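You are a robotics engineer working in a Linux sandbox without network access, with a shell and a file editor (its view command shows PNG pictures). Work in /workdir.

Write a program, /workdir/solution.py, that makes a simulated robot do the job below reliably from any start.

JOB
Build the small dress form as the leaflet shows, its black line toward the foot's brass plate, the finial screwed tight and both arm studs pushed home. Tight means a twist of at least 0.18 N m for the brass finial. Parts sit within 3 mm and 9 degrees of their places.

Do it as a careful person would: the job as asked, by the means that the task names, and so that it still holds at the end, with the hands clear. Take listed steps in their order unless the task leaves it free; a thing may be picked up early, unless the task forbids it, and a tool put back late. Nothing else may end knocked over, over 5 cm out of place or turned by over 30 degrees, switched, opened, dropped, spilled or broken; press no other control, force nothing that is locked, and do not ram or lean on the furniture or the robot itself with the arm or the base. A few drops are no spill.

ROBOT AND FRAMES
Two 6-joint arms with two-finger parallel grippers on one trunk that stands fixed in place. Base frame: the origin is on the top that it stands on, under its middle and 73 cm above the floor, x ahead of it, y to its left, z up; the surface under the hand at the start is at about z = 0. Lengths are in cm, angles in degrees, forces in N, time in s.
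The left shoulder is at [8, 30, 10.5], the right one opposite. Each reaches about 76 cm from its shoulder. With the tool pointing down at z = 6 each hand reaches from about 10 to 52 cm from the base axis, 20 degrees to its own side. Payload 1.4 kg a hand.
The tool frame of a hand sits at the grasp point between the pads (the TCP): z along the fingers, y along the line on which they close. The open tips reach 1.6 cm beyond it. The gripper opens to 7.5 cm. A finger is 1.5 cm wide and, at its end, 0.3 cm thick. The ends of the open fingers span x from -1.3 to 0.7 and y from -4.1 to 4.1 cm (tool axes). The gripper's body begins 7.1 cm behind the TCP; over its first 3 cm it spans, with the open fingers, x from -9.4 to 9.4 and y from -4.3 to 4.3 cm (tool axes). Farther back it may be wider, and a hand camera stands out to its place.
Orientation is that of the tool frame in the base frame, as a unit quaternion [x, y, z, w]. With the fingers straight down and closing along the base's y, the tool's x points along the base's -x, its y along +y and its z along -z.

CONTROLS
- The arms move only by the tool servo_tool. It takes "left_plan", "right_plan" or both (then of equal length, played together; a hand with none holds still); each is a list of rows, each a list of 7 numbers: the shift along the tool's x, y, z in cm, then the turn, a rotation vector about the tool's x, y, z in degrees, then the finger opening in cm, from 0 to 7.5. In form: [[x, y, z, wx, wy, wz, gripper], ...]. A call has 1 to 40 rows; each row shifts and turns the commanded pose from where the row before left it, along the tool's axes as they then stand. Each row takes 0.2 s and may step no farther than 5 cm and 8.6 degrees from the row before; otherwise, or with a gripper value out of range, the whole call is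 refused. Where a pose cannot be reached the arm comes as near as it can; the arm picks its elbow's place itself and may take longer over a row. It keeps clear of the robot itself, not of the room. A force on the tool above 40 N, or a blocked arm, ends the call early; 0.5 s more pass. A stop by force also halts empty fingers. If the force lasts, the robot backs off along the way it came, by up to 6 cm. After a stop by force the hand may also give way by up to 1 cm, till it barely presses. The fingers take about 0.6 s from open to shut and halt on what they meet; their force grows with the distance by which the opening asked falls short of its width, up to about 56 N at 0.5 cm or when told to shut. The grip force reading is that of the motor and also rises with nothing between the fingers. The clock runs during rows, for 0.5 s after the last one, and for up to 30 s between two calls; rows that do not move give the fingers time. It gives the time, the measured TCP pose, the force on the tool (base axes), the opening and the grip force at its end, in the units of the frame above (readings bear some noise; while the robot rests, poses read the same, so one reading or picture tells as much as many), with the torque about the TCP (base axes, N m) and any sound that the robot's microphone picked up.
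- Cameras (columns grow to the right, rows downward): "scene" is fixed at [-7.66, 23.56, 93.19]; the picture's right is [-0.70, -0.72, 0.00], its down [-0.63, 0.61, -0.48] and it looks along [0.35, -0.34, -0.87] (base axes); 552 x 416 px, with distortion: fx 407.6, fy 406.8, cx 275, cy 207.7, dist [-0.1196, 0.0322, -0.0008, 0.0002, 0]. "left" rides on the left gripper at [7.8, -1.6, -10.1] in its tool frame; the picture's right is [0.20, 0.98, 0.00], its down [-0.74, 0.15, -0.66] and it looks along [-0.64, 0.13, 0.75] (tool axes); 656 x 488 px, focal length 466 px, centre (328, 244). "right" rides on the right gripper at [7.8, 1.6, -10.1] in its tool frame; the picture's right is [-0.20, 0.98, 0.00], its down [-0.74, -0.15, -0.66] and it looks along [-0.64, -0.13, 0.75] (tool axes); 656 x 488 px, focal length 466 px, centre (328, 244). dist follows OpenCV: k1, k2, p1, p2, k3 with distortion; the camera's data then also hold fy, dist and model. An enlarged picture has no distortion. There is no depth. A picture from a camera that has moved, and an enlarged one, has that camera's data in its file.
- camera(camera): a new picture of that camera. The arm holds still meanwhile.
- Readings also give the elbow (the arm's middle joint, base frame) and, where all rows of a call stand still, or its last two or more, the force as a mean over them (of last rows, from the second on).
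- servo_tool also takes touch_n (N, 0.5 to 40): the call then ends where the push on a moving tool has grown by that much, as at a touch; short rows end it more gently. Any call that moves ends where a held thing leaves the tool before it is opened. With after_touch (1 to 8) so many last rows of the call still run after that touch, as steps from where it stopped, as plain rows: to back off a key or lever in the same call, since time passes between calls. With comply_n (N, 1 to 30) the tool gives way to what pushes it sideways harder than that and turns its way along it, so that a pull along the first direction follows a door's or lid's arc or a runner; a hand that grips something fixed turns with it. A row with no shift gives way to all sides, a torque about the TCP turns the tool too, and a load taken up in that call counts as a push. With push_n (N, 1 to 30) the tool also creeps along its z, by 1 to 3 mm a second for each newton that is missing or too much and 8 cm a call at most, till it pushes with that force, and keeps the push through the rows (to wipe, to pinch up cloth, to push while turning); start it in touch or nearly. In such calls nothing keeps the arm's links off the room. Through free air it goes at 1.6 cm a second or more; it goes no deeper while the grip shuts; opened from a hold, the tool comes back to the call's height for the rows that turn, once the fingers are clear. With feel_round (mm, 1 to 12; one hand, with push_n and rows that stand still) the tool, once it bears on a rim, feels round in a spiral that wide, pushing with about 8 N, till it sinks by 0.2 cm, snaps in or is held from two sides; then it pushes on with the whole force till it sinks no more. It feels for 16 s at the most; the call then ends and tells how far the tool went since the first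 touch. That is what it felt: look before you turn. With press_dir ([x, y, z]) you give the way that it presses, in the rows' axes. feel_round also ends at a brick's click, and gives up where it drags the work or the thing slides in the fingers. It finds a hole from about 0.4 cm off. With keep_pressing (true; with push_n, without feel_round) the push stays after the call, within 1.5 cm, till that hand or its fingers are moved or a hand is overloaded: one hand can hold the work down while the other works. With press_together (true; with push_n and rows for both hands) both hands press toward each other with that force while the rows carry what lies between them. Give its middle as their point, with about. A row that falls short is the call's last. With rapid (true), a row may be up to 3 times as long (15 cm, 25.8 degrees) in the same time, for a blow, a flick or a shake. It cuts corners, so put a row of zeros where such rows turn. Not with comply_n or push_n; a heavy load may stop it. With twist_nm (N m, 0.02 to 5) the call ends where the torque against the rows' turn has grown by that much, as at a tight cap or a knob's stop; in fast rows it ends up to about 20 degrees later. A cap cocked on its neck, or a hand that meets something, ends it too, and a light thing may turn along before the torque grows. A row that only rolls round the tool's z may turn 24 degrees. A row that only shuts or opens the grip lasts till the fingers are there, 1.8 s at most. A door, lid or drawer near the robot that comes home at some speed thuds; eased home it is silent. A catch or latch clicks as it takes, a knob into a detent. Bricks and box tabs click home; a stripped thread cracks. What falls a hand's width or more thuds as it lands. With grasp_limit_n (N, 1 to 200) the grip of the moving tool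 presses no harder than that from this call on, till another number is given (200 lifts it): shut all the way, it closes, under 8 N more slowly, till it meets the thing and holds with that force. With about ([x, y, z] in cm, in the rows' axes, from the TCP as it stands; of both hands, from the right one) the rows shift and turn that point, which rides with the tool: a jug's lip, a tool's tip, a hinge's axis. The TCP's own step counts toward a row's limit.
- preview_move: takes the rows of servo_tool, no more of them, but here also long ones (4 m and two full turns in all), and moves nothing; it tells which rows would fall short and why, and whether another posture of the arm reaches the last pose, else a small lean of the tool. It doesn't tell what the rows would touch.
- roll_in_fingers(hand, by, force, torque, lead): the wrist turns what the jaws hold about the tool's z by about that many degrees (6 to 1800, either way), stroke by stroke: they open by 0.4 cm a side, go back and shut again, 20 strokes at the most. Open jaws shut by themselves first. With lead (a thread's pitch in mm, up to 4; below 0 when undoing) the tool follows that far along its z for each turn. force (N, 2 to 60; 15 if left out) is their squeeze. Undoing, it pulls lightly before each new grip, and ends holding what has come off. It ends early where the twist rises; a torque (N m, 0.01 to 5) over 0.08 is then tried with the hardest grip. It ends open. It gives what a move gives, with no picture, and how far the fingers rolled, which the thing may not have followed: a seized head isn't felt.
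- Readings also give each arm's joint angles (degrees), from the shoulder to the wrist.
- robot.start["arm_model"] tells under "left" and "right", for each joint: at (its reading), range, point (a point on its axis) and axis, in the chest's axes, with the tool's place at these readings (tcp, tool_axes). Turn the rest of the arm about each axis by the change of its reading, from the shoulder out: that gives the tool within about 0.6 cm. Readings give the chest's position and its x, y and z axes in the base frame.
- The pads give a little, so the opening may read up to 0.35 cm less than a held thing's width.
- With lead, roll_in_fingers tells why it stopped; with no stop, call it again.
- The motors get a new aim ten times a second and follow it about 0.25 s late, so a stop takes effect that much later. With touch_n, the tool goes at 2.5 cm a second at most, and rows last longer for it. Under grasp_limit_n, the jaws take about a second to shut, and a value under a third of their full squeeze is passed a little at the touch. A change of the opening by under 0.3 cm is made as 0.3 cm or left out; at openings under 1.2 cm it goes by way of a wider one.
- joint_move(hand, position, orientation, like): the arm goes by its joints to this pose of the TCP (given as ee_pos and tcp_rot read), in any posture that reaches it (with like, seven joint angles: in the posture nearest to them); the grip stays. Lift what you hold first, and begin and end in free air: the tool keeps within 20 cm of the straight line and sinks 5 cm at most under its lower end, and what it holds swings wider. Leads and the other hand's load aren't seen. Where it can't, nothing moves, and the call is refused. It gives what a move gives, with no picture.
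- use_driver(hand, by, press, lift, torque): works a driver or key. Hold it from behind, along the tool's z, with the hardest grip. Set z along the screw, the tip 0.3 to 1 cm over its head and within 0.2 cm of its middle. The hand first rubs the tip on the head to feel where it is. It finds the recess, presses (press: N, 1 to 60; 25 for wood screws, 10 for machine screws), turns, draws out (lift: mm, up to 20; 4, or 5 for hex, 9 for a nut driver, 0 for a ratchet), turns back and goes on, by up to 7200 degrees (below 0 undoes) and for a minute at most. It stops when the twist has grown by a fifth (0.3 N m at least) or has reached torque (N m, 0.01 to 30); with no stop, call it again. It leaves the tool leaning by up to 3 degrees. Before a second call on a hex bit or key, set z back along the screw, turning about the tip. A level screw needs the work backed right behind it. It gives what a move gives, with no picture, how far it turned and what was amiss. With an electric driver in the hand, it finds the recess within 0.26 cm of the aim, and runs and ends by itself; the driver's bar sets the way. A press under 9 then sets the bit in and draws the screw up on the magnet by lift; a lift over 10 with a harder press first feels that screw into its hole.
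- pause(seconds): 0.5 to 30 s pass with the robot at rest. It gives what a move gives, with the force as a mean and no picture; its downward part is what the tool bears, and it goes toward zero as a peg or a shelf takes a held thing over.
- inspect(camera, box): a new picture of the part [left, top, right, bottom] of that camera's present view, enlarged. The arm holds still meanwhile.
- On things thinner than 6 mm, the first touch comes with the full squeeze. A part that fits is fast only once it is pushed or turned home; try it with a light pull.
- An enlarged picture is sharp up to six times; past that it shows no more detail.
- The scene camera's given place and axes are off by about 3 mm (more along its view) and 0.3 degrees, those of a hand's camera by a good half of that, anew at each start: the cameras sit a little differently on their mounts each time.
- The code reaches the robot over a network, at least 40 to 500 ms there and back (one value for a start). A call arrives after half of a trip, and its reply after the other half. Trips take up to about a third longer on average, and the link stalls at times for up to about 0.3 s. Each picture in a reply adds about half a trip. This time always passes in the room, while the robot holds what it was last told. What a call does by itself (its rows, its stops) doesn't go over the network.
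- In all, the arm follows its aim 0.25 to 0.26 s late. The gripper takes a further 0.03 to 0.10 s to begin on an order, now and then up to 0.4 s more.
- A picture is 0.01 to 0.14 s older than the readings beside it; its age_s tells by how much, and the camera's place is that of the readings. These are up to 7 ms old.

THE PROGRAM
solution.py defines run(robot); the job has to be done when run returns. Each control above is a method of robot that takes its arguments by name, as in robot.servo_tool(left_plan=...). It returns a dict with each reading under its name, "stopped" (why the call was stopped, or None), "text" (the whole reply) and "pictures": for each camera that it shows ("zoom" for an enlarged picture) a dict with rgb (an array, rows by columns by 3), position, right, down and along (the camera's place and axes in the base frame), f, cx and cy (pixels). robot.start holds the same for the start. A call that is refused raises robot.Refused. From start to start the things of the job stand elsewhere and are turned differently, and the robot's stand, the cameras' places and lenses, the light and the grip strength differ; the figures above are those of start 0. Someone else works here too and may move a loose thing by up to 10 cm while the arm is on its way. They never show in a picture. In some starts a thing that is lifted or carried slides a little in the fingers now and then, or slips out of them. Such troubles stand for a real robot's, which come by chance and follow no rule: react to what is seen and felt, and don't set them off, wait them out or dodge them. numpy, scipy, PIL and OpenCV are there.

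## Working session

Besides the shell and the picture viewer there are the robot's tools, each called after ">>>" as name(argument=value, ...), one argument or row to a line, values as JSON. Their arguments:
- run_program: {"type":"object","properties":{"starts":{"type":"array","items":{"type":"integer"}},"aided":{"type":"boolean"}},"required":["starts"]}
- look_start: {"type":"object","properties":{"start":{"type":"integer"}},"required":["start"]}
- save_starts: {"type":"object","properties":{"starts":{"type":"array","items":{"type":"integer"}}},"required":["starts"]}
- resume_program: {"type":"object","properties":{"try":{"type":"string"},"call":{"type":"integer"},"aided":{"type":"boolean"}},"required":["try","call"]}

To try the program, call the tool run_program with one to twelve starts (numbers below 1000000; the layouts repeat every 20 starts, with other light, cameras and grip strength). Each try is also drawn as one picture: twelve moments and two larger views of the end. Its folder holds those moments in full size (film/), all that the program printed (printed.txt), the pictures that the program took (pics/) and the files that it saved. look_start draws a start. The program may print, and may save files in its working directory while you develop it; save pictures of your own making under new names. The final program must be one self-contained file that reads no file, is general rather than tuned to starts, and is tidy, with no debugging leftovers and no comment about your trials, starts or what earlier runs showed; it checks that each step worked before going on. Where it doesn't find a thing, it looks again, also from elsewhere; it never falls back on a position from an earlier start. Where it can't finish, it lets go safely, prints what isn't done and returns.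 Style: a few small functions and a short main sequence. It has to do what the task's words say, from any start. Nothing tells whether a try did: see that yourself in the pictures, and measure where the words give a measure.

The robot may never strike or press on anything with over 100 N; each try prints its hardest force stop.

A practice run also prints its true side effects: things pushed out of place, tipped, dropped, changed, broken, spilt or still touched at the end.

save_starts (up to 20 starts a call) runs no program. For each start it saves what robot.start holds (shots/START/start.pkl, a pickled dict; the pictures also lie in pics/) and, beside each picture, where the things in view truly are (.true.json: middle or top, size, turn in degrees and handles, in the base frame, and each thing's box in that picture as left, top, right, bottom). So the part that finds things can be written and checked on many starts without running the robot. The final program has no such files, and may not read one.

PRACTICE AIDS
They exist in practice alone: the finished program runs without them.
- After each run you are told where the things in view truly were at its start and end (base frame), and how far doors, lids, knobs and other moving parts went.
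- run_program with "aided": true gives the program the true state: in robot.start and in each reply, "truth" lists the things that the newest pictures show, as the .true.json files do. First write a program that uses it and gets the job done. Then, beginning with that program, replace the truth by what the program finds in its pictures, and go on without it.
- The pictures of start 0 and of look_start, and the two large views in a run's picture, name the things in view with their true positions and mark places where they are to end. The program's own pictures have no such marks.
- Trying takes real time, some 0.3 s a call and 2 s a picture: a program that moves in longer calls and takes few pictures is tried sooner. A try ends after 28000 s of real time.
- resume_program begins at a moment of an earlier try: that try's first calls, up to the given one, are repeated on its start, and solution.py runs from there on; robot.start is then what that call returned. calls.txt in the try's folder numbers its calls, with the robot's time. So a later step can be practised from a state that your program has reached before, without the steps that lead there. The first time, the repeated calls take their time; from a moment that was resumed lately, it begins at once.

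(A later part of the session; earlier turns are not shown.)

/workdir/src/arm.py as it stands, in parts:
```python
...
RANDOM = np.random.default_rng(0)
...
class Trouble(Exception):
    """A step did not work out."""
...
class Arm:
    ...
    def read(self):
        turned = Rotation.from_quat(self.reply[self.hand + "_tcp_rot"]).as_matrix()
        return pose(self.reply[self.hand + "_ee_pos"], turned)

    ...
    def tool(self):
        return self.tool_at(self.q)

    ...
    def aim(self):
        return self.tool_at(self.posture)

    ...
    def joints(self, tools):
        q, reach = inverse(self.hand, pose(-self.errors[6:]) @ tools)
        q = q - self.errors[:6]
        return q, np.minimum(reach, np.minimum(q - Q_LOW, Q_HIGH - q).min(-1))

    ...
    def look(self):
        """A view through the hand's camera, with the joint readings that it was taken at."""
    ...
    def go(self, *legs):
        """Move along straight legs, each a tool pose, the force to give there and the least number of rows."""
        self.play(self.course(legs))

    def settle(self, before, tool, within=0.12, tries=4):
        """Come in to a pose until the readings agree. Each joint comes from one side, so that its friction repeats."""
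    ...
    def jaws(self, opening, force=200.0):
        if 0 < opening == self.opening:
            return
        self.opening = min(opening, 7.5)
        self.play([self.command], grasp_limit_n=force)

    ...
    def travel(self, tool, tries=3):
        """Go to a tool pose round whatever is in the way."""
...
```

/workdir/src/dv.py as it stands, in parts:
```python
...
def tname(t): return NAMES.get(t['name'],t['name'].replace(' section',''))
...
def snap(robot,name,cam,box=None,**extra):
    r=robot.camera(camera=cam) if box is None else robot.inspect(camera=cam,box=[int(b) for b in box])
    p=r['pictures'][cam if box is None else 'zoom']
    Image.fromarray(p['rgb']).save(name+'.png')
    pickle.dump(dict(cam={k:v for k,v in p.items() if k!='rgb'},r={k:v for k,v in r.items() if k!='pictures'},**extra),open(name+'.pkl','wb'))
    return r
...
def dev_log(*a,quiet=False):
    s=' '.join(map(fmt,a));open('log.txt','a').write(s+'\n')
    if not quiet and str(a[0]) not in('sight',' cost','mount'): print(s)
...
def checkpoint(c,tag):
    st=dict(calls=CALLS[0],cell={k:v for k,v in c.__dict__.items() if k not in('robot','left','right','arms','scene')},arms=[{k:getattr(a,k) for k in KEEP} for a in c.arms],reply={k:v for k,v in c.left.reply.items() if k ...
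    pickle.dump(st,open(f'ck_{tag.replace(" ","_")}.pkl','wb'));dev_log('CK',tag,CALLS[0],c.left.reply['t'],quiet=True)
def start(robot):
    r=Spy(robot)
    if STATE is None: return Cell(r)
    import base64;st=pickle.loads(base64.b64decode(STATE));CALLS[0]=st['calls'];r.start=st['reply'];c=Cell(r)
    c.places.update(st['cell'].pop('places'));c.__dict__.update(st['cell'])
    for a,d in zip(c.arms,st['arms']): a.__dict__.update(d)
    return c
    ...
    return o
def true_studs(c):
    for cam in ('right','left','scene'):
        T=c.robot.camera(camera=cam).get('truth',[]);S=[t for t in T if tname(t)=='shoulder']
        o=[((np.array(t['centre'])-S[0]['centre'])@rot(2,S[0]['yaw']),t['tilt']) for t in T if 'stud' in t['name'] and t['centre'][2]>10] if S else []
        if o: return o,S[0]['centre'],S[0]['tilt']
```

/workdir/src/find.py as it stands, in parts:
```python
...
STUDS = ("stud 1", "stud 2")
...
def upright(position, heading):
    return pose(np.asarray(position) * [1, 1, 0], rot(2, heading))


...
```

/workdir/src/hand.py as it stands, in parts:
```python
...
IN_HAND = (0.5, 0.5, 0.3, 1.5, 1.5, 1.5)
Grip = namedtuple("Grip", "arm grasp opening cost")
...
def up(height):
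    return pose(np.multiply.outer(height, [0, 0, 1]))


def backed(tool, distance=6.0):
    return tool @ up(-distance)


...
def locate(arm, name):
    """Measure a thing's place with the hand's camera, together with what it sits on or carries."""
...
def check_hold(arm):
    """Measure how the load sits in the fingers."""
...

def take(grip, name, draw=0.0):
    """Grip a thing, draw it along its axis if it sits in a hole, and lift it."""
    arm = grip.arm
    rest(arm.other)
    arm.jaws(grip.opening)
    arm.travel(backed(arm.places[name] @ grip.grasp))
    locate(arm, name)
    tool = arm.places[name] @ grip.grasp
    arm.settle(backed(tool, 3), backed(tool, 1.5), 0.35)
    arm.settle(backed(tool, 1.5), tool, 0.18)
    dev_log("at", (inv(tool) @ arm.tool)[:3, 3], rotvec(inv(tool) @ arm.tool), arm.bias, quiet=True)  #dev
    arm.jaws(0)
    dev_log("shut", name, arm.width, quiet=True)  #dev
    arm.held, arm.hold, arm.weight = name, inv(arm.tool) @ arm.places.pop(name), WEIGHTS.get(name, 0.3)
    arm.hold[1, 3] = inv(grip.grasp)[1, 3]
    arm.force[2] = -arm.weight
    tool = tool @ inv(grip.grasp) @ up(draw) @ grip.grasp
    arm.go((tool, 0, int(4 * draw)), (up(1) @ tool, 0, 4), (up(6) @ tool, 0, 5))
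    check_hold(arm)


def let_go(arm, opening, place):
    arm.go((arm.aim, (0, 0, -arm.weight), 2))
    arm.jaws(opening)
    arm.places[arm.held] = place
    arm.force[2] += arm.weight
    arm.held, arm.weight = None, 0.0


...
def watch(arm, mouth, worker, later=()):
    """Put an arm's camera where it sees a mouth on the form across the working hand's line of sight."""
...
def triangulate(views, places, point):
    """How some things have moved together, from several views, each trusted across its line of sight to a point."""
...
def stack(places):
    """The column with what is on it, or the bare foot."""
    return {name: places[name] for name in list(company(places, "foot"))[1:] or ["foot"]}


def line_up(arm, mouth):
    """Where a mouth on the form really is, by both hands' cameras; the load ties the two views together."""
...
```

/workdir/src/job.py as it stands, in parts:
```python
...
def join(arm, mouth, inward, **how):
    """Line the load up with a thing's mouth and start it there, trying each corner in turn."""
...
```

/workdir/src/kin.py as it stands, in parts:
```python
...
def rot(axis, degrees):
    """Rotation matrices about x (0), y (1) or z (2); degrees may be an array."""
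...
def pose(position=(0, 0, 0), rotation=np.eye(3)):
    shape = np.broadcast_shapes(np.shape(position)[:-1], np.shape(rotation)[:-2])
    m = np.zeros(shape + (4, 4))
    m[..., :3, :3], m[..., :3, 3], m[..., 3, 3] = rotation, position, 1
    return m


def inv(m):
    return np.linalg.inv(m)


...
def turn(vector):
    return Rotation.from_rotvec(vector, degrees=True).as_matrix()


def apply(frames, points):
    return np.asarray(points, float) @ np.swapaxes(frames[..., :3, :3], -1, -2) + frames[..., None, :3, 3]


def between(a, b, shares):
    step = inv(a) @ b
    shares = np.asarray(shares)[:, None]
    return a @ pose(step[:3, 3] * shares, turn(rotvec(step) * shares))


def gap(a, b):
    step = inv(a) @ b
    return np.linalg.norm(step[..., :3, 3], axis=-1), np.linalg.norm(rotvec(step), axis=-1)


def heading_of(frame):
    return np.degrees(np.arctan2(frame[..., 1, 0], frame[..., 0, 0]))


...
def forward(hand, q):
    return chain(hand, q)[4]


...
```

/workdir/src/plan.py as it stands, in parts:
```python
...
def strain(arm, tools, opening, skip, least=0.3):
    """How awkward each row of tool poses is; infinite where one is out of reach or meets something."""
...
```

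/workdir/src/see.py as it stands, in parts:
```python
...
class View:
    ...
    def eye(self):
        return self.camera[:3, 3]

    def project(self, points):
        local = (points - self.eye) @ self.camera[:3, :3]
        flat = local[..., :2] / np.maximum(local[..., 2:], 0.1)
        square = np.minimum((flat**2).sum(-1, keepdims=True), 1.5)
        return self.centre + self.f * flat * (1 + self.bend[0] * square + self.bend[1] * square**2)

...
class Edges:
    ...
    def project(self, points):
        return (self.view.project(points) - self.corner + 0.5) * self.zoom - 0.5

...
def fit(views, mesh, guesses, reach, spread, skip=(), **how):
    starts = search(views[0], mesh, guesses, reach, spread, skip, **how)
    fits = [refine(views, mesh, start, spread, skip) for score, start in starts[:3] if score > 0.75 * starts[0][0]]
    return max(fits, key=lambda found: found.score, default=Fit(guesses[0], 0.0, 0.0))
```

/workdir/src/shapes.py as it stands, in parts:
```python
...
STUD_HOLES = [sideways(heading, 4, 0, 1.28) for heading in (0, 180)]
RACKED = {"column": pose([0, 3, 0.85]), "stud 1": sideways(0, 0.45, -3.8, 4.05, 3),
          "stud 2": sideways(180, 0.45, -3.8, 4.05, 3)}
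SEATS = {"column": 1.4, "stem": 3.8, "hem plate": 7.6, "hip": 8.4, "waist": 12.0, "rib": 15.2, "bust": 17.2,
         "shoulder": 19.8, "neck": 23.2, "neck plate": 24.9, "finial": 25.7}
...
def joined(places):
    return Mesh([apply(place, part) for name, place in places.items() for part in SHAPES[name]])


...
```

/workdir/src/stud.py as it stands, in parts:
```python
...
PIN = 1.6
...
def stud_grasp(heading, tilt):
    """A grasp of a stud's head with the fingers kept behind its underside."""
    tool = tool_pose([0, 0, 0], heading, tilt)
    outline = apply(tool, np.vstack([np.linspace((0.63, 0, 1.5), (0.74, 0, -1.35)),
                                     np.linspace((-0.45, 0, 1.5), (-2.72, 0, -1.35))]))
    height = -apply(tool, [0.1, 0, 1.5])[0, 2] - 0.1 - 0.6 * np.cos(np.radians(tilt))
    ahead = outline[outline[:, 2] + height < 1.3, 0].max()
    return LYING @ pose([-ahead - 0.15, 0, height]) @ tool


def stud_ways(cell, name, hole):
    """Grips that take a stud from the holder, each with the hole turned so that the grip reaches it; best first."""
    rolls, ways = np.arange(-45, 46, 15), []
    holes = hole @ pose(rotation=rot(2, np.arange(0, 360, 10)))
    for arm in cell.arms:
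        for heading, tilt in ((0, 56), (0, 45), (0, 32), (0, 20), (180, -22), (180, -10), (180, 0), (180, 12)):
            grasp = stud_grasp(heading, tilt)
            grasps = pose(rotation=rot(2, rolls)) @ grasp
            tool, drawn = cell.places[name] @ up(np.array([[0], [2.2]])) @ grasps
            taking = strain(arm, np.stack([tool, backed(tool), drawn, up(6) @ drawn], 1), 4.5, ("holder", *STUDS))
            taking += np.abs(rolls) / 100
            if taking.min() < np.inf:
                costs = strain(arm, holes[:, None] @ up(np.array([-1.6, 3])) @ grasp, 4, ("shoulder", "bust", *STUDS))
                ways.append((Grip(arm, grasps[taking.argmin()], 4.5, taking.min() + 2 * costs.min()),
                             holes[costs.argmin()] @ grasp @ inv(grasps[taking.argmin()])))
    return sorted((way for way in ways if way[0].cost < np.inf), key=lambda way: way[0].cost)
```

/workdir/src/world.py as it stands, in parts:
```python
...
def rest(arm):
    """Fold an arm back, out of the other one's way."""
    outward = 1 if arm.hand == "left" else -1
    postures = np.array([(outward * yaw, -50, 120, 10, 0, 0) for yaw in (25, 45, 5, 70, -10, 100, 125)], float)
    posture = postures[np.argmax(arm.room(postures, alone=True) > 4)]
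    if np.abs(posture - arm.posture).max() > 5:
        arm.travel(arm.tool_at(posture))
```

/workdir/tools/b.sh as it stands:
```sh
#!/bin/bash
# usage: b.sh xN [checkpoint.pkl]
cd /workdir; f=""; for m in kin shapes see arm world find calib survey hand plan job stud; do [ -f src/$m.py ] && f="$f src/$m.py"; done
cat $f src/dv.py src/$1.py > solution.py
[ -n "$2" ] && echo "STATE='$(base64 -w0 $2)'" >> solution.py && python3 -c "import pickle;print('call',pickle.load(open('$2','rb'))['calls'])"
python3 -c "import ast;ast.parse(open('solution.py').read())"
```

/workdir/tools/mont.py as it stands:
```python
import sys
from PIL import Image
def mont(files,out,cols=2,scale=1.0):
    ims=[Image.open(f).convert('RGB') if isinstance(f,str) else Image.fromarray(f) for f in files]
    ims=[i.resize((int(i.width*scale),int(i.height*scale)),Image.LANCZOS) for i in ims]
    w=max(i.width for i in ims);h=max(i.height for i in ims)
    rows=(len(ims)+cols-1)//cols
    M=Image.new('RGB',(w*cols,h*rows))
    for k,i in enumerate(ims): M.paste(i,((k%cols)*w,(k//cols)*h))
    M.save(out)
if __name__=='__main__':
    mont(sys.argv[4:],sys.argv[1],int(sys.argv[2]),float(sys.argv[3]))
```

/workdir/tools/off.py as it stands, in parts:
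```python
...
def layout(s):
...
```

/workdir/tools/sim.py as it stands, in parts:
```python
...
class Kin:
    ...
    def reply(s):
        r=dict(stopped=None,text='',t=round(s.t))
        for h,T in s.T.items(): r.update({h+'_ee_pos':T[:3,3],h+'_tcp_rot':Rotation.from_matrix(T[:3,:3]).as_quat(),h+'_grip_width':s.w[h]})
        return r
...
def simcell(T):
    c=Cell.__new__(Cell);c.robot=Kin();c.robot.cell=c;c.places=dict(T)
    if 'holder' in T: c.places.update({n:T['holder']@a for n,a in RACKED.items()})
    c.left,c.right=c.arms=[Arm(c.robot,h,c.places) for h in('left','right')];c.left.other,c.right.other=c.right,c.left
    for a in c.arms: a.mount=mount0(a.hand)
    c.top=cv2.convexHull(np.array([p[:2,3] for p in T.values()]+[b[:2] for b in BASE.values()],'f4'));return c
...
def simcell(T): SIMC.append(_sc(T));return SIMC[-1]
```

>>> resume_program(
  try="035_start5",
  call=1758,
  aided=true,
)

```text
start 5: the program ran to its end; ended at 2470 s after 30 calls; force stops 0; side effects: fm arm1 is still touched; picture: runs/037_start5/film.png
truly, at the start (base frame, cm): black foot middle [24.7, 0.1, 1.7], turned 162.0 degrees; column middle [36.3, -17.1, 13.5], turned -80.0 degrees; turned stem middle [29.0, -31.7, 1.9], turned -159.0 degrees; hem plate middle [32.5, 20.7, 0.4], turned 53.0 degrees; hip section middle [47.5, 38.6, 1.8], turned -56.0 degrees; waist section middle [43.4, -29.4, 1.6], turned -1.0 degrees; rib section middle [16.2, 14.5, 1.0], turned 43.0 degrees; bust section middle [44.4, 25.3, 1.3], turned -170.0 degrees; shoulder section middle [23.8, 35.7, 1.7], turned 167.0 degrees; neck section middle [10.3, -0.6, 0.9], turned 43.0 degrees; neck plate middle [25.9, -41.4, 0.4], turned 64.0 degrees; arm stud middle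 [29.2, -16.4, 4.0], turned 99.0 degrees; brass finial middle [39.6, -39.4, 1.4], turned 172.0 degrees; parts holder middle [33.3, -17.6, 2.5], turned -80.0 degrees; dress form leaflet middle [63.1, 1.9, 13.3], turned -93.0 degrees
truly, at the end (base frame, cm): black foot middle [25.3, 0.6, 1.7], turned 78.0 degrees; column middle [25.4, 1.0, 14.2], turned -102.0 degrees; turned stem middle [25.3, 0.6, 5.7], turned -127.0 degrees; hem plate middle [25.3, 0.7, 8.0], turned -104.0 degrees; hip section middle [25.2, 0.9, 10.2], turned 76.0 degrees; waist section middle [25.4, 1.0, 13.6], turned 78.0 degrees; rib section middle [25.6, 1.0, 16.2], turned 78.0 degrees; bust section middle [25.9, 1.1, 18.5], turned 76.0 degrees; shoulder section middle [25.7, 1.2, 21.5], turned 77.0 degrees; neck section middle [25.6, 1.3, 24.0], turned -26.0 degrees; neck plate middle [25.6, 1.3, 25.3], turned 118.0 degrees; arm stud middle [29.6, -16.3, 4.0], turned 120.0 degrees; arm stud middle [24.4, -3.8, 21.2], turned -5.0 degrees; brass finial middle [25.6, 1.4, 27.0], turned -74.0 degrees; parts holder middle [33.6, -17.5, 2.5], turned -81.0 degrees; dress form leaflet middle [63.1, 1.9, 13.3], turned -93.0 degrees
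[-0.02  0.38 -0.29] [ 0.13 -1.22  0.09]
[-0.06  0.33 -0.16] [ 0.17 -1.15  0.05]
near [-0.43  0.06  0.52] ([(array([-5.85,  0.09, -0.2 ]), 103)], [25.4, 0.6, 21.5], 0)
touch [-0.48  0.15 -0.59] ([(array([-5.4 ,  0.29, -0.2 ]), 103)], [25.6, 1.2, 21.5], 2)
slid [-0.13  0.19 -0.83] ([(array([-5.16,  0.14, -0.5 ]), 103)], [25.6, 1.2, 21.5], 2)
straight [ 0.02  0.33 -0.88] ([(array([-5.14,  0.04, -0.3 ]), 91)], [25.6, 1.2, 21.5], 2)
push [-0.23  0.34 -1.47] ([(array([-5.16,  0.14, -0.2 ]), 93)], [25.8, 1.8, 21.6], 4)
relax [ 0.03  0.38 -0.87] ([(array([-5.16,  0.14, -0.3 ]), 93)], [25.7, 1.2, 21.5], 2)
[-0.15  0.38 -0.96]
```

```bash
cd /workdir && cat > src/x18.py <<'E'
def run(robot):
    c=start(robot);a=c.right;M=a.aim@a.hold@up(1.2)
    at=lambda M,h,x=0,l=0,w=0,y=0:M@pose([x,y,h],turn([w,l,0]))@inv(a.hold)
    def say(t): dev_log(t,(inv(M)@a.tool@a.hold)[:3,3],true_studs(c))
    F=lambda d,p,s=0:M[:3,:3]@[d,s,-p]
    def zoom(n):
        v=c.left.look();u=v.project((a.tool@a.hold)[:3,3]);snap(c.robot,n,'left',[u[0]-66,u[1]-50,u[0]+66,u[1]+50])
    zoom('z0')
    for x,y,l,w in((0,0,-6,0),(0,0,-2,5),(0,0,-2,-5),(-.4,0,-2,0),(0,.5,-2,0),(0,-.5,-2,0)):
        a.go((at(M,-1.6,x,l,w,y),F(0,3),5));say((x,y,l,w))
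    a.go((at(M,-1,0,-2),0,5));say('relax')
    a.go((at(M,-.3,0,-1),0,5));say('pull');zoom('z1')
    a.go((at(M,-1.6,0,-2),F(0,3),5),(at(M,-1,0,-2),0,5));say('again')
    a.jaws(2.5);say('open');zoom('z2')
E
tools/b.sh x18 runs/037_start5/ck_in.pkl
```

```text
call 1788
```

>>> resume_program(
  try="037_start5",
  call=1788,
  aided=true,
)

```text
start 5: the program ran to its end; ended at 2500 s after 37 calls; force stops 0; side effects: none; picture: runs/038_start5/film.png
truly, at the start (base frame, cm): black foot middle [24.7, 0.1, 1.7], turned 162.0 degrees; column middle [36.3, -17.1, 13.5], turned -80.0 degrees; turned stem middle [29.0, -31.7, 1.9], turned -159.0 degrees; hem plate middle [32.5, 20.7, 0.4], turned 53.0 degrees; hip section middle [47.5, 38.6, 1.8], turned -56.0 degrees; waist section middle [43.4, -29.4, 1.6], turned -1.0 degrees; rib section middle [16.2, 14.5, 1.0], turned 43.0 degrees; bust section middle [44.4, 25.3, 1.3], turned -170.0 degrees; shoulder section middle [23.8, 35.7, 1.7], turned 167.0 degrees; neck section middle [10.3, -0.6, 0.9], turned 43.0 degrees; neck plate middle [25.9, -41.4, 0.4], turned 64.0 degrees; arm stud middle [29.2, -16.4, 4.0], turned 99.0 degrees; brass finial middle [39.6, -39.4, 1.4], turned 172.0 degrees; parts holder middle [33.3, -17.6, 2.5], turned -80.0 degrees; dress form leaflet middle [63.1, 1.9, 13.3], turned -93.0 degrees
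truly, at the end (base frame, cm): black foot middle [25.2, 0.6, 1.7], turned 78.0 degrees; column middle [25.3, 1.0, 14.2], turned -102.0 degrees; turned stem middle [25.3, 0.6, 5.7], turned -127.0 degrees; hem plate middle [25.3, 0.7, 8.0], turned -104.0 degrees; hip section middle [25.1, 0.8, 10.2], turned 76.0 degrees; waist section middle [25.3, 0.9, 13.6], turned 77.0 degrees; rib section middle [25.5, 1.0, 16.2], turned 77.0 degrees; bust section middle [25.7, 1.0, 18.5], turned 76.0 degrees; shoulder section middle [25.5, 1.2, 21.5], turned 76.0 degrees; neck section middle [25.4, 1.3, 24.0], turned -26.0 degrees; neck plate middle [25.4, 1.3, 25.3], turned 117.0 degrees; arm stud middle [29.6, -16.3, 4.0], turned 120.0 degrees; arm stud middle [24.3, -3.6, 21.2], turned -6.0 degrees; brass finial middle [25.4, 1.4, 27.0], turned -74.0 degrees; parts holder middle [33.6, -17.5, 2.5], turned -81.0 degrees; dress form leaflet middle [63.1, 1.9, 13.3], turned -93.0 degrees
(0, 0, -6, 0) [ 0.03  0.34 -0.98] ([(array([-5.07,  0.16, -0.2 ]), 87)], [25.7, 1.3, 21.5], 2)
(0, 0, -2, 5) [ 0.04  0.36 -0.97] ([(array([-5.07,  0.16, -0.3 ]), 91)], [25.7, 1.2, 21.5], 2)
(0, 0, -2, -5) [-0.01  0.32 -1.16] ([(array([-5.02, -0.03, -0.2 ]), 90)], [25.7, 1.3, 21.5], 2)
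(-0.4, 0, -2, 0) [ 0.    0.38 -1.07] ([(array([-4.95,  0.09, -0.3 ]), 90)], [25.7, 1.2, 21.5], 2)
(0, 0.5, -2, 0) [-0.02  0.54 -1.11] ([(array([-4.92, -0.01, -0.2 ]), 90)], [25.7, 1.3, 21.5], 2)
(0, -0.5, -2, 0) [-0.04  0.17 -1.14] ([(array([-4.95,  0.  , -0.3 ]), 91)], [25.5, 1.3, 21.5], 2)
relax [-0.01  0.27 -0.95] ([(array([-4.95,  0.  , -0.3 ]), 91)], [25.4, 1.2, 21.5], 2)
pull [ 0.02  0.18 -0.74] ([(array([-4.95,  0.  , -0.4 ]), 93)], [25.3, 1.0, 21.5], 1)
again [-0.01  0.15 -0.98] ([(array([-4.95,  0.  , -0.3 ]), 91)], [25.4, 1.2, 21.5], 2)
open [-0.08  0.15 -1.29] ([(array([-4.95,  0.  , -0.3 ]), 91)], [25.5, 1.2, 21.5], 2)
```

```bash
cd /workdir && python3 tools/mont.py v/m.png 3 0.6 runs/038_start5/z?.png
```

```text
(no output)
```

View /workdir/v/m.png

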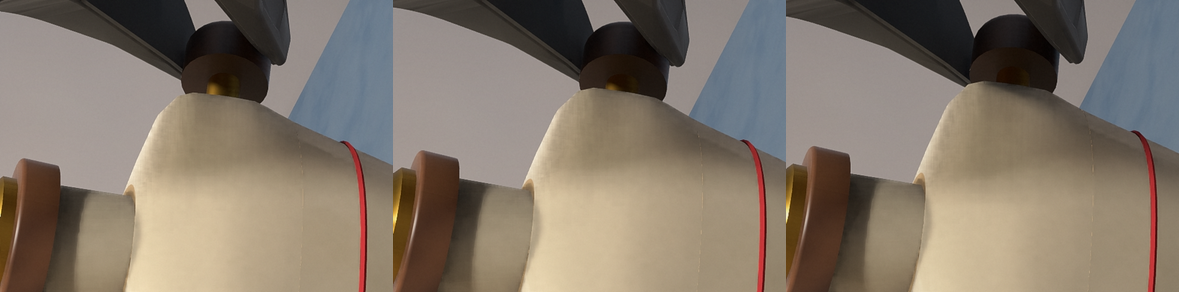

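```bash
cd /workdir
cat >> src/stud.py <<'E'


def pressers(count=1500):
    """Tool poses, in a stud's frame, with the shut fingertips on its head."""
    roll, slant, spin = RANDOM.uniform((0, 0, 0), (360, 28, 360), (count, 3)).T
    return pose([0, 0, 2.8], rot(2, roll) @ rot(1, 180 - slant) @ rot(2, spin)) @ pose([-0.1, 0, -1.6])


def best_presser(arm, stud, grasps=pressers()):
    """The way of pressing a stud under which the arm's joints bend least, as a grip."""
    tools = stud @ up(np.array([-1.6, 2.5])) @ grasps[:, None]
    q, reach = arm.joints(tools)
    good = np.flatnonzero(reach.min(1) > 6)
    moved = forward(arm.hand, q[good, :1] + 0.01 * np.eye(7, 6, -1)) @ [0, 0, 1.6, 1]
    levers = (moved[:, 1:] - moved[:, :1]) @ stud[:, 2] / np.radians(0.01)
    costs = (levers**2 / arm.GAINS).sum(1) / 10 + (1 - reach[good].min(1) / 15).clip(0)
    for k in np.argsort(costs)[:10]:
        if strain(arm, tools[good[k], None], 0, ("shoulder", *STUDS))[0] < np.inf:
            return Grip(arm, grasps[good[k]], 0, costs[k])
    return Grip(arm, None, 0, np.inf)
E
cat > /tmp/t.py <<'E'
exec(open('/workdir/tools/sim.py').read())
c=simcell({'leaflet':layout(5)['leaflet']})
for yaw in (60,70,80,90,100):
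  print('yaw',yaw,' y=',list(range(-12,13,4)))
  for x in (18,22,26,30,34):
    o=[]
    for y in range(-12,13,4):
        S=upright((x,y,0),yaw)@up(19.8)
        o.append('%4.1f/%4.1f'%(best_presser(c.left,S@STUD_HOLES[0]).cost,best_presser(c.right,S@STUD_HOLES[1]).cost))
    print(x,'  '.join(o))
E
time timeout 300 python3 -u /tmp/t.py
```

```text
yaw 60  y= [-12, -8, -4, 0, 4, 8, 12]
18  1.3/ inf   1.1/ 2.0   1.0/ 0.5   1.0/ 0.3   inf/ 0.3   inf/ 0.4   inf/ inf
22  1.6/ inf   1.4/ 0.5   1.3/ 0.4   1.2/ 0.4   inf/ 0.4   inf/ 0.4   inf/ 0.4
26  1.9/ 0.4   1.7/ 0.2   1.7/ 0.3   1.5/ 0.3   inf/ 0.4   inf/ 0.4   inf/ 0.4
30  2.3/ 0.2   2.1/ 0.2   2.0/ 0.3   1.8/ 0.4   inf/ 0.4   inf/ 0.4   inf/ 0.4
34  2.6/ 0.3   2.5/ 0.3   2.3/ 0.4   2.3/ 0.4   inf/ 0.4   inf/ 0.4   inf/ 0.5
yaw 70  y= [-12, -8, -4, 0, 4, 8, 12]
18  0.9/ inf   0.8/ 2.0   0.7/ 0.3   0.7/ 0.5   0.7/ 0.4   inf/ 0.4   inf/ 0.4
22  1.1/ inf   1.0/ 0.4   1.0/ 0.2   0.9/ 0.3   0.9/ 0.4   inf/ 0.4   inf/ 0.4
26  1.4/ 0.5   1.3/ 0.2   1.2/ 0.3   1.2/ 0.3   1.2/ 0.4   inf/ 0.4   inf/ 0.4
30  1.7/ 0.4   1.6/ 0.3   1.5/ 0.3   1.5/ 0.4   1.4/ 0.4   inf/ 0.5   inf/ 0.5
34  2.1/ 0.5   2.0/ 0.5   1.9/ 0.5   1.9/ 0.5   1.8/ 0.5   inf/ 0.5   inf/ 0.5
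yaw 80  y= [-12, -8, -4, 0, 4, 8, 12]
18  0.6/ inf   0.5/ inf   0.5/ 0.2   0.4/ 0.2   0.5/ 0.3   inf/ 0.4   inf/ 0.4
22  0.8/ inf   0.7/ 0.5   0.6/ 0.2   0.6/ 0.3   0.7/ 0.4   inf/ 0.4   inf/ 0.4
26  1.0/ 1.0   0.9/ 0.4   0.8/ 0.3   0.8/ 0.4   0.8/ 0.4   1.0/ 0.5   inf/ 0.5
30  1.3/ 0.7   1.2/ 0.5   1.1/ 0.5   1.1/ 0.5   1.1/ 0.6   1.1/ 0.6   inf/ 0.6
34  1.6/ 0.8   1.5/ 0.7   1.4/ 0.7   1.4/ 0.7   1.4/ 0.7   1.4/ 0.7   inf/ 0.8
yaw 90  y= [-12, -8, -4, 0, 4, 8, 12]
18  0.5/ inf   0.4/ inf   0.4/ 0.3   0.3/ 0.3   0.2/ 0.3   inf/ 0.4   inf/ 0.5
22  0.6/ inf   0.5/ 0.7   0.4/ 0.4   0.4/ 0.4   0.4/ 0.4   0.8/ 0.5   inf/ 0.6
26  0.7/ inf   0.6/ 0.7   0.6/ 0.5   0.5/ 0.5   0.6/ 0.6   0.7/ 0.6   inf/ 0.7
30  0.9/ 1.3   0.8/ 0.8   0.8/ 0.8   0.8/ 0.8   0.8/ 0.8   0.8/ 0.8   1.0/ 0.9
34  1.1/ 1.5   1.1/ 1.1   1.0/ 1.0   1.0/ 1.0   1.0/ 1.0   1.1/ 1.1   1.2/ 1.1
yaw 100  y= [-12, -8, -4, 0, 4, 8, 12]
18  0.4/ inf   0.4/ inf   0.3/ 0.5   0.2/ 0.4   0.2/ 0.5   inf/ 0.5   inf/ 0.6
22  0.4/ inf   0.4/ inf   0.4/ 0.6   0.3/ 0.6   0.2/ 0.6   0.5/ 0.7   inf/ 0.8
26  0.5/ inf   0.5/ 1.2   0.4/ 0.8   0.4/ 0.8   0.3/ 0.8   0.4/ 0.9   1.0/ 1.0
30  0.6/ inf   0.6/ 1.4   0.5/ 1.1   0.5/ 1.1   0.5/ 1.1   0.6/ 1.2   0.7/ 1.3
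34  0.8/ 1.9   0.7/ 1.6   0.7/ 1.4   0.7/ 1.4   0.7/ 1.4   0.8/ 1.5   0.8/ 1.6
real	0m2.860s
user	0m2.582s
sys	0m0.288s
```

```bash
cd /workdir && python3 - <<'E'
s=open('src/stud.py').read()
s=s[:s.index('def stud_ways')]+'''def stud_way(cell, name, hole):
    """The best grip that takes a stud from the holder to a hole, and the turn about its axis that goes with it."""
    rolls, spins = np.arange(-45, 46, 15), np.arange(0, 360, 10)
    best, others = (Grip(None, None, 0, np.inf), 0), ("shoulder", "bust", "neck", *STUDS)
    leaning = pose([(0, 0, -1.6), (0, 0, -1), (0, 0, 3)], rot(1, [-6, STUD_LEAN, 0]))
    for arm in cell.arms:
        for heading, tilt in ((0, 56), (0, 45), (0, 32), (0, 20), (180, -22), (180, -10), (180, 0), (180, 12)):
            grasps = pose(rotation=rot(2, rolls)) @ stud_grasp(heading, tilt)
            tool, drawn = cell.places[name] @ up(np.array([[0], [2.2]])) @ grasps
            taking = strain(arm, np.stack([tool, backed(tool), drawn, up(6) @ drawn], 1), 4.5, ("holder", *STUDS))
            taking += np.abs(rolls) / 100 + heading / 600
            if taking.min() < best[0].cost:
                grasps = pose(rotation=rot(2, spins)) @ stud_grasp(heading, tilt)
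                costs = taking.min() + 2 * strain(arm, hole @ leaning @ grasps[:, None], 3.5, others)
                if costs.min() < best[0].cost:
                    best = Grip(arm, grasps[costs.argmin()], 4.5, costs.min()), rolls[taking.argmin()] - spins[costs.argmin()]
    return best


def crown(places):
    """The dark and the brass part on top of the form."""
    return {name: places[name] for name in ("neck plate", "finial")}


def follows(arm, pulled):
    """Pull a stud back a little: whether the form, which is loose in its foot, leans along with it."""
    top, before, views = crown(arm.places), arm.tool @ arm.hold, [arm.other.look()]
    arm.go((pulled, 0, 7))
    views.append(arm.other.look())
    point = top["finial"][:3, 3]
    step = (arm.tool @ arm.hold - before)[:3, 3] * [1.25, 1.25, 0]
    expected = point + np.outer([-0.5, 0.5], step)
    found = [fit([view], joined(top), [pose(at - point)], 1.8, IN_HAND, SEATS) for view, at in zip(views, expected)]
    seen = np.vstack([apply(each.pose, point) for each in found])
    seen, expected = (np.diff(views[0].project(points), axis=0)[0] for points in (seen, expected))
    dev_log("follows", seen, expected, step, [each.score for each in found], quiet=True)  #dev
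    return seen @ expected > 0.75 * expected @ expected


def start_stud(cell, name, hole):
    """Get a stud far enough into its hole to stay: lean it, slide it down over the hole and work it in."""
    hole = cell.places["shoulder"] @ hole
    if name in cell.places:
        grip, spin = stud_way(cell, name, hole)
        if not grip.arm:
            raise Trouble(f"no way to bring {name} to its hole")
        cell.places[name] = cell.places[name] @ pose(rotation=rot(2, spin))
        take(grip, name, draw=2.2)
    arm = cell.left if cell.left.held == name else cell.right

    def leg(height, down=0.0, aside=0.0, lean=(0, 0), push=0.0, shove=0.0, rows=4):
        return mouth @ pose([down, aside, height], turn([*lean, 0])) @ inv(arm.hold), mouth[:3, :3] @ [shove, 0, -push], rows

    arm.travel(hole @ up(3) @ inv(arm.hold))
    watch(arm.other, hole, hole @ up(1) @ inv(arm.hold))
    for aside in (0, 0, 0.2, -0.2, 0, 0.35, -0.35, 0):
        arm.go((hole @ up(1.8) @ inv(arm.hold), 0, 5))
        mouth = pose(line_up(arm, hole)[:3, 3], hole[:3, :3])
        leaning = (0, STUD_LEAN)
        arm.settle(leg(1.5, -0.55, aside, leaning)[0], leg(0.6, -0.55, aside, leaning)[0])
        arm.go(leg(-0.8, -0.55, aside, leaning, 1, rows=7), leg(-0.9, 0.3, aside, leaning, 1.5, 1.5, 8),
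               leg(-1.1, 0.1, aside, (3, 6), 1.5, 1), leg(-1.3, 0, aside, (-3, 0), 2, 0.5))
        arm.go(*[leg(-1.6, down, aside + side, lean, 3) for down, side, lean in WIGGLE])
        depth = (inv(mouth) @ arm.tool @ arm.hold)[2, 3]
        dev_log("stud pushed", (inv(hole) @ mouth)[:3, 3], (inv(mouth) @ arm.tool @ arm.hold)[:3, 3], true_studs(cell), quiet=True)  #dev
        if follows(arm, leg(depth + 1.7, 0, aside)[0]):
            arm.go(leg(depth + 0.4, 0, aside))
            let_go(arm, 3.5, hole @ up(-0.4))
            arm.go(leg(2.5, 0, aside, rows=6))
            return
    raise Trouble(f"{name} does not go into its hole")


STUD_LEAN = 12
WIGGLE = [(0, 0, (0, -6)), (0, 0, (5, -2)), (0, 0, (-5, -2)), (-0.4, 0, (0, -2)), (0, 0.5, (0, -2)),
          (0, -0.5, (0, -2)), (0, 0, (0, -2))]


def pressers(count=1500):
    """Tool poses, in a stud's frame, with the leading edge of the shut fingertips on the middle of its head."""
    roll, slant, spin = RANDOM.uniform((0, 0, 0), (360, 25, 360), (count, 3)).T
    turned = rot(2, roll) @ rot(1, 180 - slant) @ rot(2, spin)
    return pose([0, 0, 2.8], turned) @ pose(np.tanh(6 * turned[:, 2]) * [0.4, 0.15, 0] - [0.1, 0, 1.55])


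def best_presser(arm, stud, grasps=pressers()):
    """The way of pressing a stud under which the arm's joints bend least, as a grip."""
    tools = stud @ up(np.array([-1.6, 3])) @ grasps[:, None]
    q, reach = arm.joints(tools)
    good = np.flatnonzero(reach.min(1) > 6)
    moved = forward(arm.hand, q[good, :1] + 0.01 * np.eye(7, 6, -1)) @ [0, 0, 1.6, 1]
    levers = (moved[:, 1:] - moved[:, :1]) @ stud[:, 2] / np.radians(0.01)
    costs = (levers**2 / arm.GAINS).sum(1) / 10 + (1 - reach[good].min(1) / 15).clip(0)
    for k in np.argsort(costs)[:10]:
        if strain(arm, tools[good[k], None], 0, ("shoulder", *STUDS))[0] < np.inf:
            return Grip(arm, grasps[good[k]], 0, costs[k])
    return Grip(arm, None, 0, np.inf)


def press_studs(cell, force=30):
    """Push both studs home at once, each hand backing the other."""
    pressing = []
    for arm, name in zip(cell.arms, sorted(STUDS, key=lambda name: -cell.places[name][1, 3])):
        stud = cell.places[name]
        grasp = best_presser(arm, stud).grasp
        if grasp is None:
            raise Trouble(f"the {arm.hand} hand cannot press {name}")
        if not pressing:
            rest(arm.other)
        arm.jaws(0)
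        arm.travel(stud @ up(3.5) @ grasp)
        for distance in (2.5, 1.5):
            arm.go((stud @ up(distance) @ grasp, 0, 4))
            moved = triangulate([arm.look()], {name: stud}, apply(stud, [0, 0, 2.5])[0])
            stud = pose((moved @ stud @ up(2.5))[:3, 3], stud[:3, :3]) @ up(-2.5)
        arm.settle(stud @ up(1.5) @ grasp, stud @ up(0.6) @ grasp)
        pressing.append((arm, stud, grasp))
    checkpoint(cell, "pressing")  #dev
    for share in (*np.linspace(0, 1, 11), 1, *np.linspace(0.87, 0, 8)):
        for arm, stud, grasp in pressing:
            depth = 1.2 * share
            arm.go((stud @ up(-depth) @ grasp, -force * share * stud[:3, 2], 3))
        dev_log("press", share, [((inv(stud) @ arm.tool @ inv(grasp))[:3, 3], round(arm.reply[arm.hand + "_contact_force"] @ stud[:3, 2])) for arm, stud, grasp in pressing], true_studs(cell), quiet=True)  #dev
        pressing.reverse()
    for arm, stud, grasp in pressing:
        arm.go((stud @ up(3.5) @ grasp, 0, 4))
'''
open('src/stud.py','w').write(s)
s=open('src/dv.py').read()
s=s[:s.index('def true_studs')]+'''def true_studs(c):
    if not RAW: return
    T=[t for cam in ('right','left') for t in c.robot.camera(camera=cam).get('truth',[])];S=[t for t in T if tname(t)=='shoulder']
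    if S: return sorted({(*((np.array(t['centre'])-S[0]['centre'])@rot(2,S[0]['yaw'])).round(2).tolist(),t['tilt']) for t in T if 'stud' in t['name'] and t['centre'][2]>10}),S[0]['centre'],S[0]['tilt']
'''
open('src/dv.py','w').write(s)
E
cat > src/x19.py <<'E'
def run(robot):
    c=start(robot);a=c.right;H=c.places['shoulder']@STUD_HOLES[1];a.hold=a.hold@inv(c.H)@H
    start_stud(c,'stud 1',STUD_HOLES[1]);checkpoint(c,'stud1');print(true_studs(c))
    start_stud(c,'stud 2',STUD_HOLES[0]);checkpoint(c,'stud2');print(true_studs(c))
    press_studs(c);checkpoint(c,'pressed');print(true_studs(c))
E
tools/b.sh x19 runs/035_start5/ck_hover.pkl
```

```text
call 1758
```

>>> resume_program(
  try="035_start5",
  call=1758,
  aided=true,
)

```text
start 5: the program crashed; ended at 2528 s after 64 calls; force stops 0; side effects: fm holder tipped; picture: runs/039_start5/film.png
truly, at the start (base frame, cm): black foot middle [24.7, 0.1, 1.7], turned 162.0 degrees; column middle [36.3, -17.1, 13.5], turned -80.0 degrees; turned stem middle [29.0, -31.7, 1.9], turned -159.0 degrees; hem plate middle [32.5, 20.7, 0.4], turned 53.0 degrees; hip section middle [47.5, 38.6, 1.8], turned -56.0 degrees; waist section middle [43.4, -29.4, 1.6], turned -1.0 degrees; rib section middle [16.2, 14.5, 1.0], turned 43.0 degrees; bust section middle [44.4, 25.3, 1.3], turned -170.0 degrees; shoulder section middle [23.8, 35.7, 1.7], turned 167.0 degrees; neck section middle [10.3, -0.6, 0.9], turned 43.0 degrees; neck plate middle [25.9, -41.4, 0.4], turned 64.0 degrees; arm stud middle [29.2, -16.4, 4.0], turned 99.0 degrees; brass finial middle [39.6, -39.4, 1.4], turned 172.0 degrees; parts holder middle [33.3, -17.6, 2.5], turned -80.0 degrees; dress form leaflet middle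 [63.1, 1.9, 13.3], turned -93.0 degrees
truly, at the end (base frame, cm): black foot middle [25.3, 0.6, 1.7], turned 78.0 degrees; hem plate middle [25.1, 0.6, 8.0], turned -103.0 degrees; hip section middle [24.8, 0.7, 10.2], turned 77.0 degrees; waist section middle [24.9, 0.7, 13.6], turned 78.0 degrees; rib section middle [25.0, 0.7, 16.2], turned 78.0 degrees; bust section middle [25.1, 0.6, 18.5], turned 77.0 degrees; shoulder section middle [24.8, 0.7, 21.5], turned 77.0 degrees; neck section middle [24.6, 0.7, 24.0], turned -25.0 degrees; neck plate middle [24.5, 0.8, 25.3], turned 118.0 degrees; arm stud middle [48.6, 7.2, 1.1], turned 28.0 degrees; arm stud middle [23.6, -4.1, 20.9], turned 1.0 degrees; brass finial middle [24.4, 0.8, 27.0], turned -74.0 degrees; parts holder middle [53.1, -4.9, 4.9], turned 140.0 degrees; dress form leaflet middle [63.7, 1.9, 13.3], turned -92.0 degrees
([(-5.02, -0.03, -0.6, 98)], [25.4, 0.6, 21.5], 0)
   ! right 2526.8 ['heard: thud, thud', 'stopped in row 33 (right hand): the held thing left the tool; the commanded pose is now the measured one']
Traceback (most recent call last):
  File "solution.py", line 1958, in run
    start_stud(c,'stud 2',STUD_HOLES[0]);checkpoint(c,'stud2');print(true_studs(c))
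    ~~~~~~~~~~^^^^^^^^^^^^^^^^^^^^^^^^^^
  File "solution.py", line 1796, in start_stud
    arm.travel(hole @ up(3) @ inv(arm.hold))
    ~~~~~~~~~~^^^^^^^^^^^^^^^^^^^^^^^^^^^^^^
  File "solution.py", line 797, in travel
    self.play(commands + commands[-1:])
    ~~~~~~~~~^^^^^^^^^^^^^^^^^^^^^^^^^^
  File "solution.py", line 697, in play
    raise Trouble(f"{self.hand} arm: {stopped or 'a move fell short'}")
<run_path>.Trouble: right arm: stopped in row 33 (right hand): the held thing left the tool; the commanded pose is now the measured one
```

```bash
cd /workdir && grep -v settle runs/039_start5/log.txt && ls runs/039_start5/*.jpg && python3 tools/mont.py v/m.png 2 0.9 runs/039_start5/f00[5-6].jpg
```

```text
vantage left foot [-11.89  24.54  13.8 ] [ -5.45 -40.04 134.69  42.97  75.31 -70.22]
  tri 1 stud 1 0.80 0.61 [ 0.23  0.18 -0.09 -1.14  0.17 -2.61]
  tri 2 stud 1 0.60 0.94 [-0.27 -0.6  -0.57  2.63 -0.54  1.12]
  tri 3 column 0.35 0.25 [-0.15 -0.74  0.23 -1.63 -0.24 -0.56]
  tri 4 column 0.37 0.44 [ 0.62  0.21  0.05  0.47  1.78 -0.31]
stud pushed [-0.04  0.48 -0.37] [-0.09  0.31 -1.19] ([(-5.04, 0.07, -0.3, 93)], [25.8, 1.5, 21.6], 3)
follows [  7.28 -21.26] [  5.32 -22.26] [-0.5  -1.35 -0.  ] [np.float64(0.640502251570953), np.float64(0.6168480040751613)]
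CK stud1 1795 2487.20
locate 5 holder 0.66 0.48 [-0.05 -0.13  0.04] [ 0.42  1.13 -0.87]
at [-0.04 -0.1   0.02] [-0.09 -0.02  0.3 ] [ 0.18  1.04 -0.09 -0.2   0.44  0.06]
shut stud 2 1.95
hold 6 stud 2 0.34 0.82 1.95 [-0.16  0.69  0.31] [ 0.41  0.06 -0.  ]
runs/039_start5/f001.jpg
runs/039_start5/f002.jpg
runs/039_start5/f003.jpg
runs/039_start5/f004.jpg
runs/039_start5/f005.jpg
runs/039_start5/f006.jpg
```

View /workdir/v/m.png

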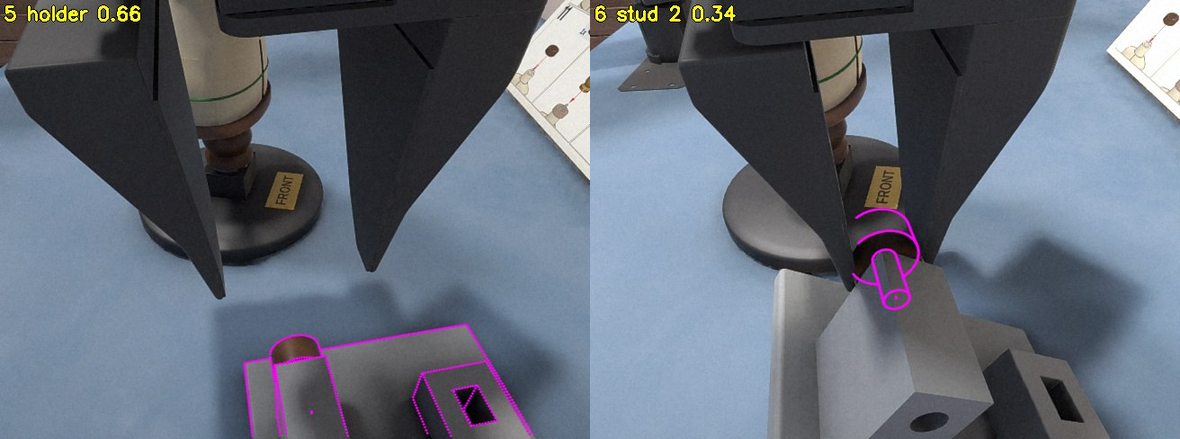

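```bash
cd /workdir && python3 - <<'E'
def sub(f,a,b):
    s=open(f).read();assert a in s,(f,a);open(f,'w').write(s.replace(a,b))
sub('src/hand.py','''def take(grip, name, draw=0.0):
    """Grip a thing, draw it along its axis if it sits in a hole, and lift it."""
''','''def close_on(grip, name):
''')
sub('src/hand.py','''    tool = tool @ inv(grip.grasp) @ up(draw) @ grip.grasp
    arm.go((tool, 0, int(4 * draw)), (up(1) @ tool, 0, 4), (up(6) @ tool, 0, 5))
    check_hold(arm)
''','''

def lift(arm):
    arm.go((up(1) @ arm.aim, 0, 4), (up(6) @ arm.aim, 0, 5))
    check_hold(arm)


def take(grip, name):
    close_on(grip, name)
    lift(grip.arm)
''')
sub('src/stud.py','-ahead - 0.15','-ahead - 0.3')
s=open('src/stud.py').read()
a=s.index('def crown');b=s.index('def pressers');c=s.index('def press_studs')
s=s[:a]+'''def draw_stud(grip, name):
    """Ease a stud out of the holder, bearing down a little so that the light holder stays where it is."""
    arm = grip.arm
    for attempt in range(4):
        close_on(grip, name)
        holder, load = arm.places["holder"], arm.aim @ arm.hold
        level = load @ up(1) @ pose(rotation=rot(2, -heading_of(inv(holder @ RACKED[name]) @ load))) @ pose(rotation=rot(1, -3))
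        tool = inv(level @ pose(rotation=rot(1, 3))) @ arm.aim
        rocks = (2 + attempt) * np.array([(0, 0, 0), (1, 0, 0), (0, 1, 0), (-1, 0, 0), (0, -1, 0), (0, 0, 0)])
        arm.go(*[(level @ pose([0, 0, 0.2 * k], turn(rock)) @ tool, (0, 0, -1), 3) for k, rock in enumerate(rocks)])
        locate(arm, "holder")
        drawn = (inv(arm.places["holder"] @ RACKED[name]) @ arm.tool @ arm.hold)[2, 3]
        dev_log("drawn", drawn, (arm.places["holder"] - holder)[:3, 3], quiet=True)  #dev
        if drawn > 0.4:
            arm.go((level @ up(2.6) @ tool, 0, 7))
            locate(arm, "holder")
            if (inv(arm.places["holder"] @ RACKED[name]) @ arm.tool @ arm.hold)[2, 3] > PIN + 0.15:
                return lift(arm)
        arm.go((level @ tool, 0, 6))
        let_go(arm, grip.opening, arm.places["holder"] @ RACKED[name])
        arm.go((backed(arm.aim), 0, 5))
        grip = grip._replace(grasp=up(0.1) @ grip.grasp)
    raise Trouble(f"{name} does not come out of the holder")


def start_stud(cell, name, hole):
    """Get a stud far enough into its hole to stay: lean it, slide it down over the hole and work it in."""
    hole = cell.places["shoulder"] @ hole
    if name in cell.places:
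        grip, spin = stud_way(cell, name, hole)
        if not grip.arm:
            raise Trouble(f"no way to bring {name} to its hole")
        cell.places[name] = cell.places[name] @ pose(rotation=rot(2, spin))
        draw_stud(grip, name)
    arm = cell.left if cell.left.held == name else cell.right

    def leg(height, down=0.0, side=0.0, lean=(0, 0), push=0.0, rows=4):
        return mouth @ pose([down, side, height], turn([*lean, 0])) @ inv(arm.hold), -push * mouth[:3, 2], rows

    def caught():
        heights = []
        for down in (1, -1):
            arm.go(leg(-1.3, down, 0, (0, -2), 1.5, 7))
            heights.append((arm.tool @ arm.hold)[2, 3])
        dev_log("caught", np.array(heights), true_studs(cell), quiet=True)  #dev
        return np.ptp(heights) < 0.55

    arm.travel(hole @ up(3) @ inv(arm.hold))
    watch(arm.other, hole, hole @ up(1) @ inv(arm.hold))
    for aside in (0, 0, 0.25, -0.25, 0, 0.45, -0.45, 0):
        arm.go((hole @ up(1.8) @ inv(arm.hold), 0, 5))
        mouth, leaning = pose(line_up(arm, hole)[:3, 3], hole[:3, :3]) @ pose([0, aside, 0]), (0, STUD_LEAN)
        arm.settle(leg(1.5, -0.6, 0, leaning)[0], leg(0.6, -0.6, 0, leaning)[0])
        mouth = mouth @ up(-(inv(hole) @ mouth)[2, 3])
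        arm.go(leg(-1, -0.6, 0, leaning, 1, 7), leg(-1.1, 0.8, 0, leaning, 1.5, 9),
               leg(-1.3, 0.4, 0, (3, 6), 1.5), leg(-1.5, 0.1, 0, (-3, 0), 2))
        wiggle = [leg(-1.8, *way, 3) for way in WIGGLE]
        arm.go(*wiggle)
        dev_log("stud pushed", (inv(hole) @ mouth)[:3, 3], (inv(mouth) @ arm.tool @ arm.hold)[:3, 3], true_studs(cell), quiet=True)  #dev
        if caught() or caught():
            arm.go(*wiggle, leg(-1.3, -0.1, 0, (0, -2), 0.5))
            arm.go((arm.tool, 0, 3))
            let_go(arm, 3.5, hole @ up(-0.4))
            arm.go((pose(3.5 * hole[:3, 2]) @ arm.aim, 0, 6))
            return
    raise Trouble(f"{name} does not go into its hole")


STUD_LEAN = 12
WIGGLE = [(0, 0, (0, -6)), (0, 0, (5, -2)), (0, 0, (-5, -2)), (-0.4, 0, (0, -2)), (0, 0.5, (0, -2)),
          (0, -0.5, (0, -2)), (0, 0, (0, -2))]


'''+s[b:c]+'''def face_stud(arm, hole, name):
    """Bring the shut fingertips before a stud or the bare hole; returns the tool pose there and where it is to end."""
    home = hole @ up(-PIN if name else -2.8)
    stud, grasp = arm.places.get(name, home), best_presser(arm, home).grasp
    if grasp is None:
        raise Trouble(f"the {arm.hand} hand cannot press on the form's side")
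    arm.jaws(0)
    arm.travel(stud @ up(4) @ grasp)
    for distance in (3, 1.8):
        arm.go((stud @ up(distance) @ grasp, 0, 4))
        top = stud @ up(2.8)
        moved = triangulate([arm.look()], {name: stud} if name else {"hole": top}, top[:3, 3])
        stud = pose((moved @ top - top)[:3, 3]) @ stud
    arm.settle(stud @ up(1.5) @ grasp, stud @ up(0.7) @ grasp)
    return stud @ grasp, stud @ up((inv(stud) @ home)[2, 3]) @ grasp


def press_studs(cell, force=30):
    """Squeeze the form between both hands' fingertips, which pushes the studs in it home."""
    holes = sorted(cell.places["shoulder"] @ STUD_HOLES, key=lambda hole: -hole[1, 3])
    pressing = []
    rest(cell.right)
    for arm, hole in zip(cell.arms, holes):
        name = next((name for name in STUDS if gap(hole, cell.places[name])[0] < 2), None)
        pressing.append((arm, hole[:3, 2], *face_stud(arm, hole, name)))
    checkpoint(cell, "pressing")  #dev
    for step, share in enumerate((*np.linspace(0, 1, 11), 1, *np.linspace(0.87, 0, 8))):
        for arm, outward, touch, home in pressing:
            arm.go((between(touch, home, [min(step / 6, 1)])[0], -force * share * outward, 3))
        dev_log("press", share, [(arm.hand, (arm.tool - home)[:3, 3] @ holes[0][:3, :3], round(arm.reply[arm.hand + "_contact_force"] @ outward)) for arm, outward, touch, home in sorted(pressing, key=lambda p: p[0].hand)], true_studs(cell), quiet=True)  #dev
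        pressing.reverse()
    for arm, outward, touch, home in pressing:
        arm.go((pose(5 * outward) @ home, 0, 6))
'''
s=s.replace('tools = stud @ up(np.array([-1.6, 3])) @ grasps[:, None]','tools = stud @ up(np.array([-1, 5.2])) @ grasps[:, None]')
open('src/stud.py','w').write(s)
E
cat > src/x19.py <<'E'
def run(robot):
    c=start(robot);a=c.right;H=c.places['shoulder']@STUD_HOLES[1];a.hold=a.hold@inv(c.H)@H
    for n,h in(('stud 1',STUD_HOLES[1]),('stud 2',STUD_HOLES[0])):
        start_stud(c,n,h);checkpoint(c,n);print(true_studs(c))
        press_studs(c);c.places[n]=c.places['shoulder']@h@up(-PIN);checkpoint(c,n+'pressed');print(true_studs(c))
E
tools/b.sh x19 runs/035_start5/ck_hover.pkl
```

```text
call 1758
```

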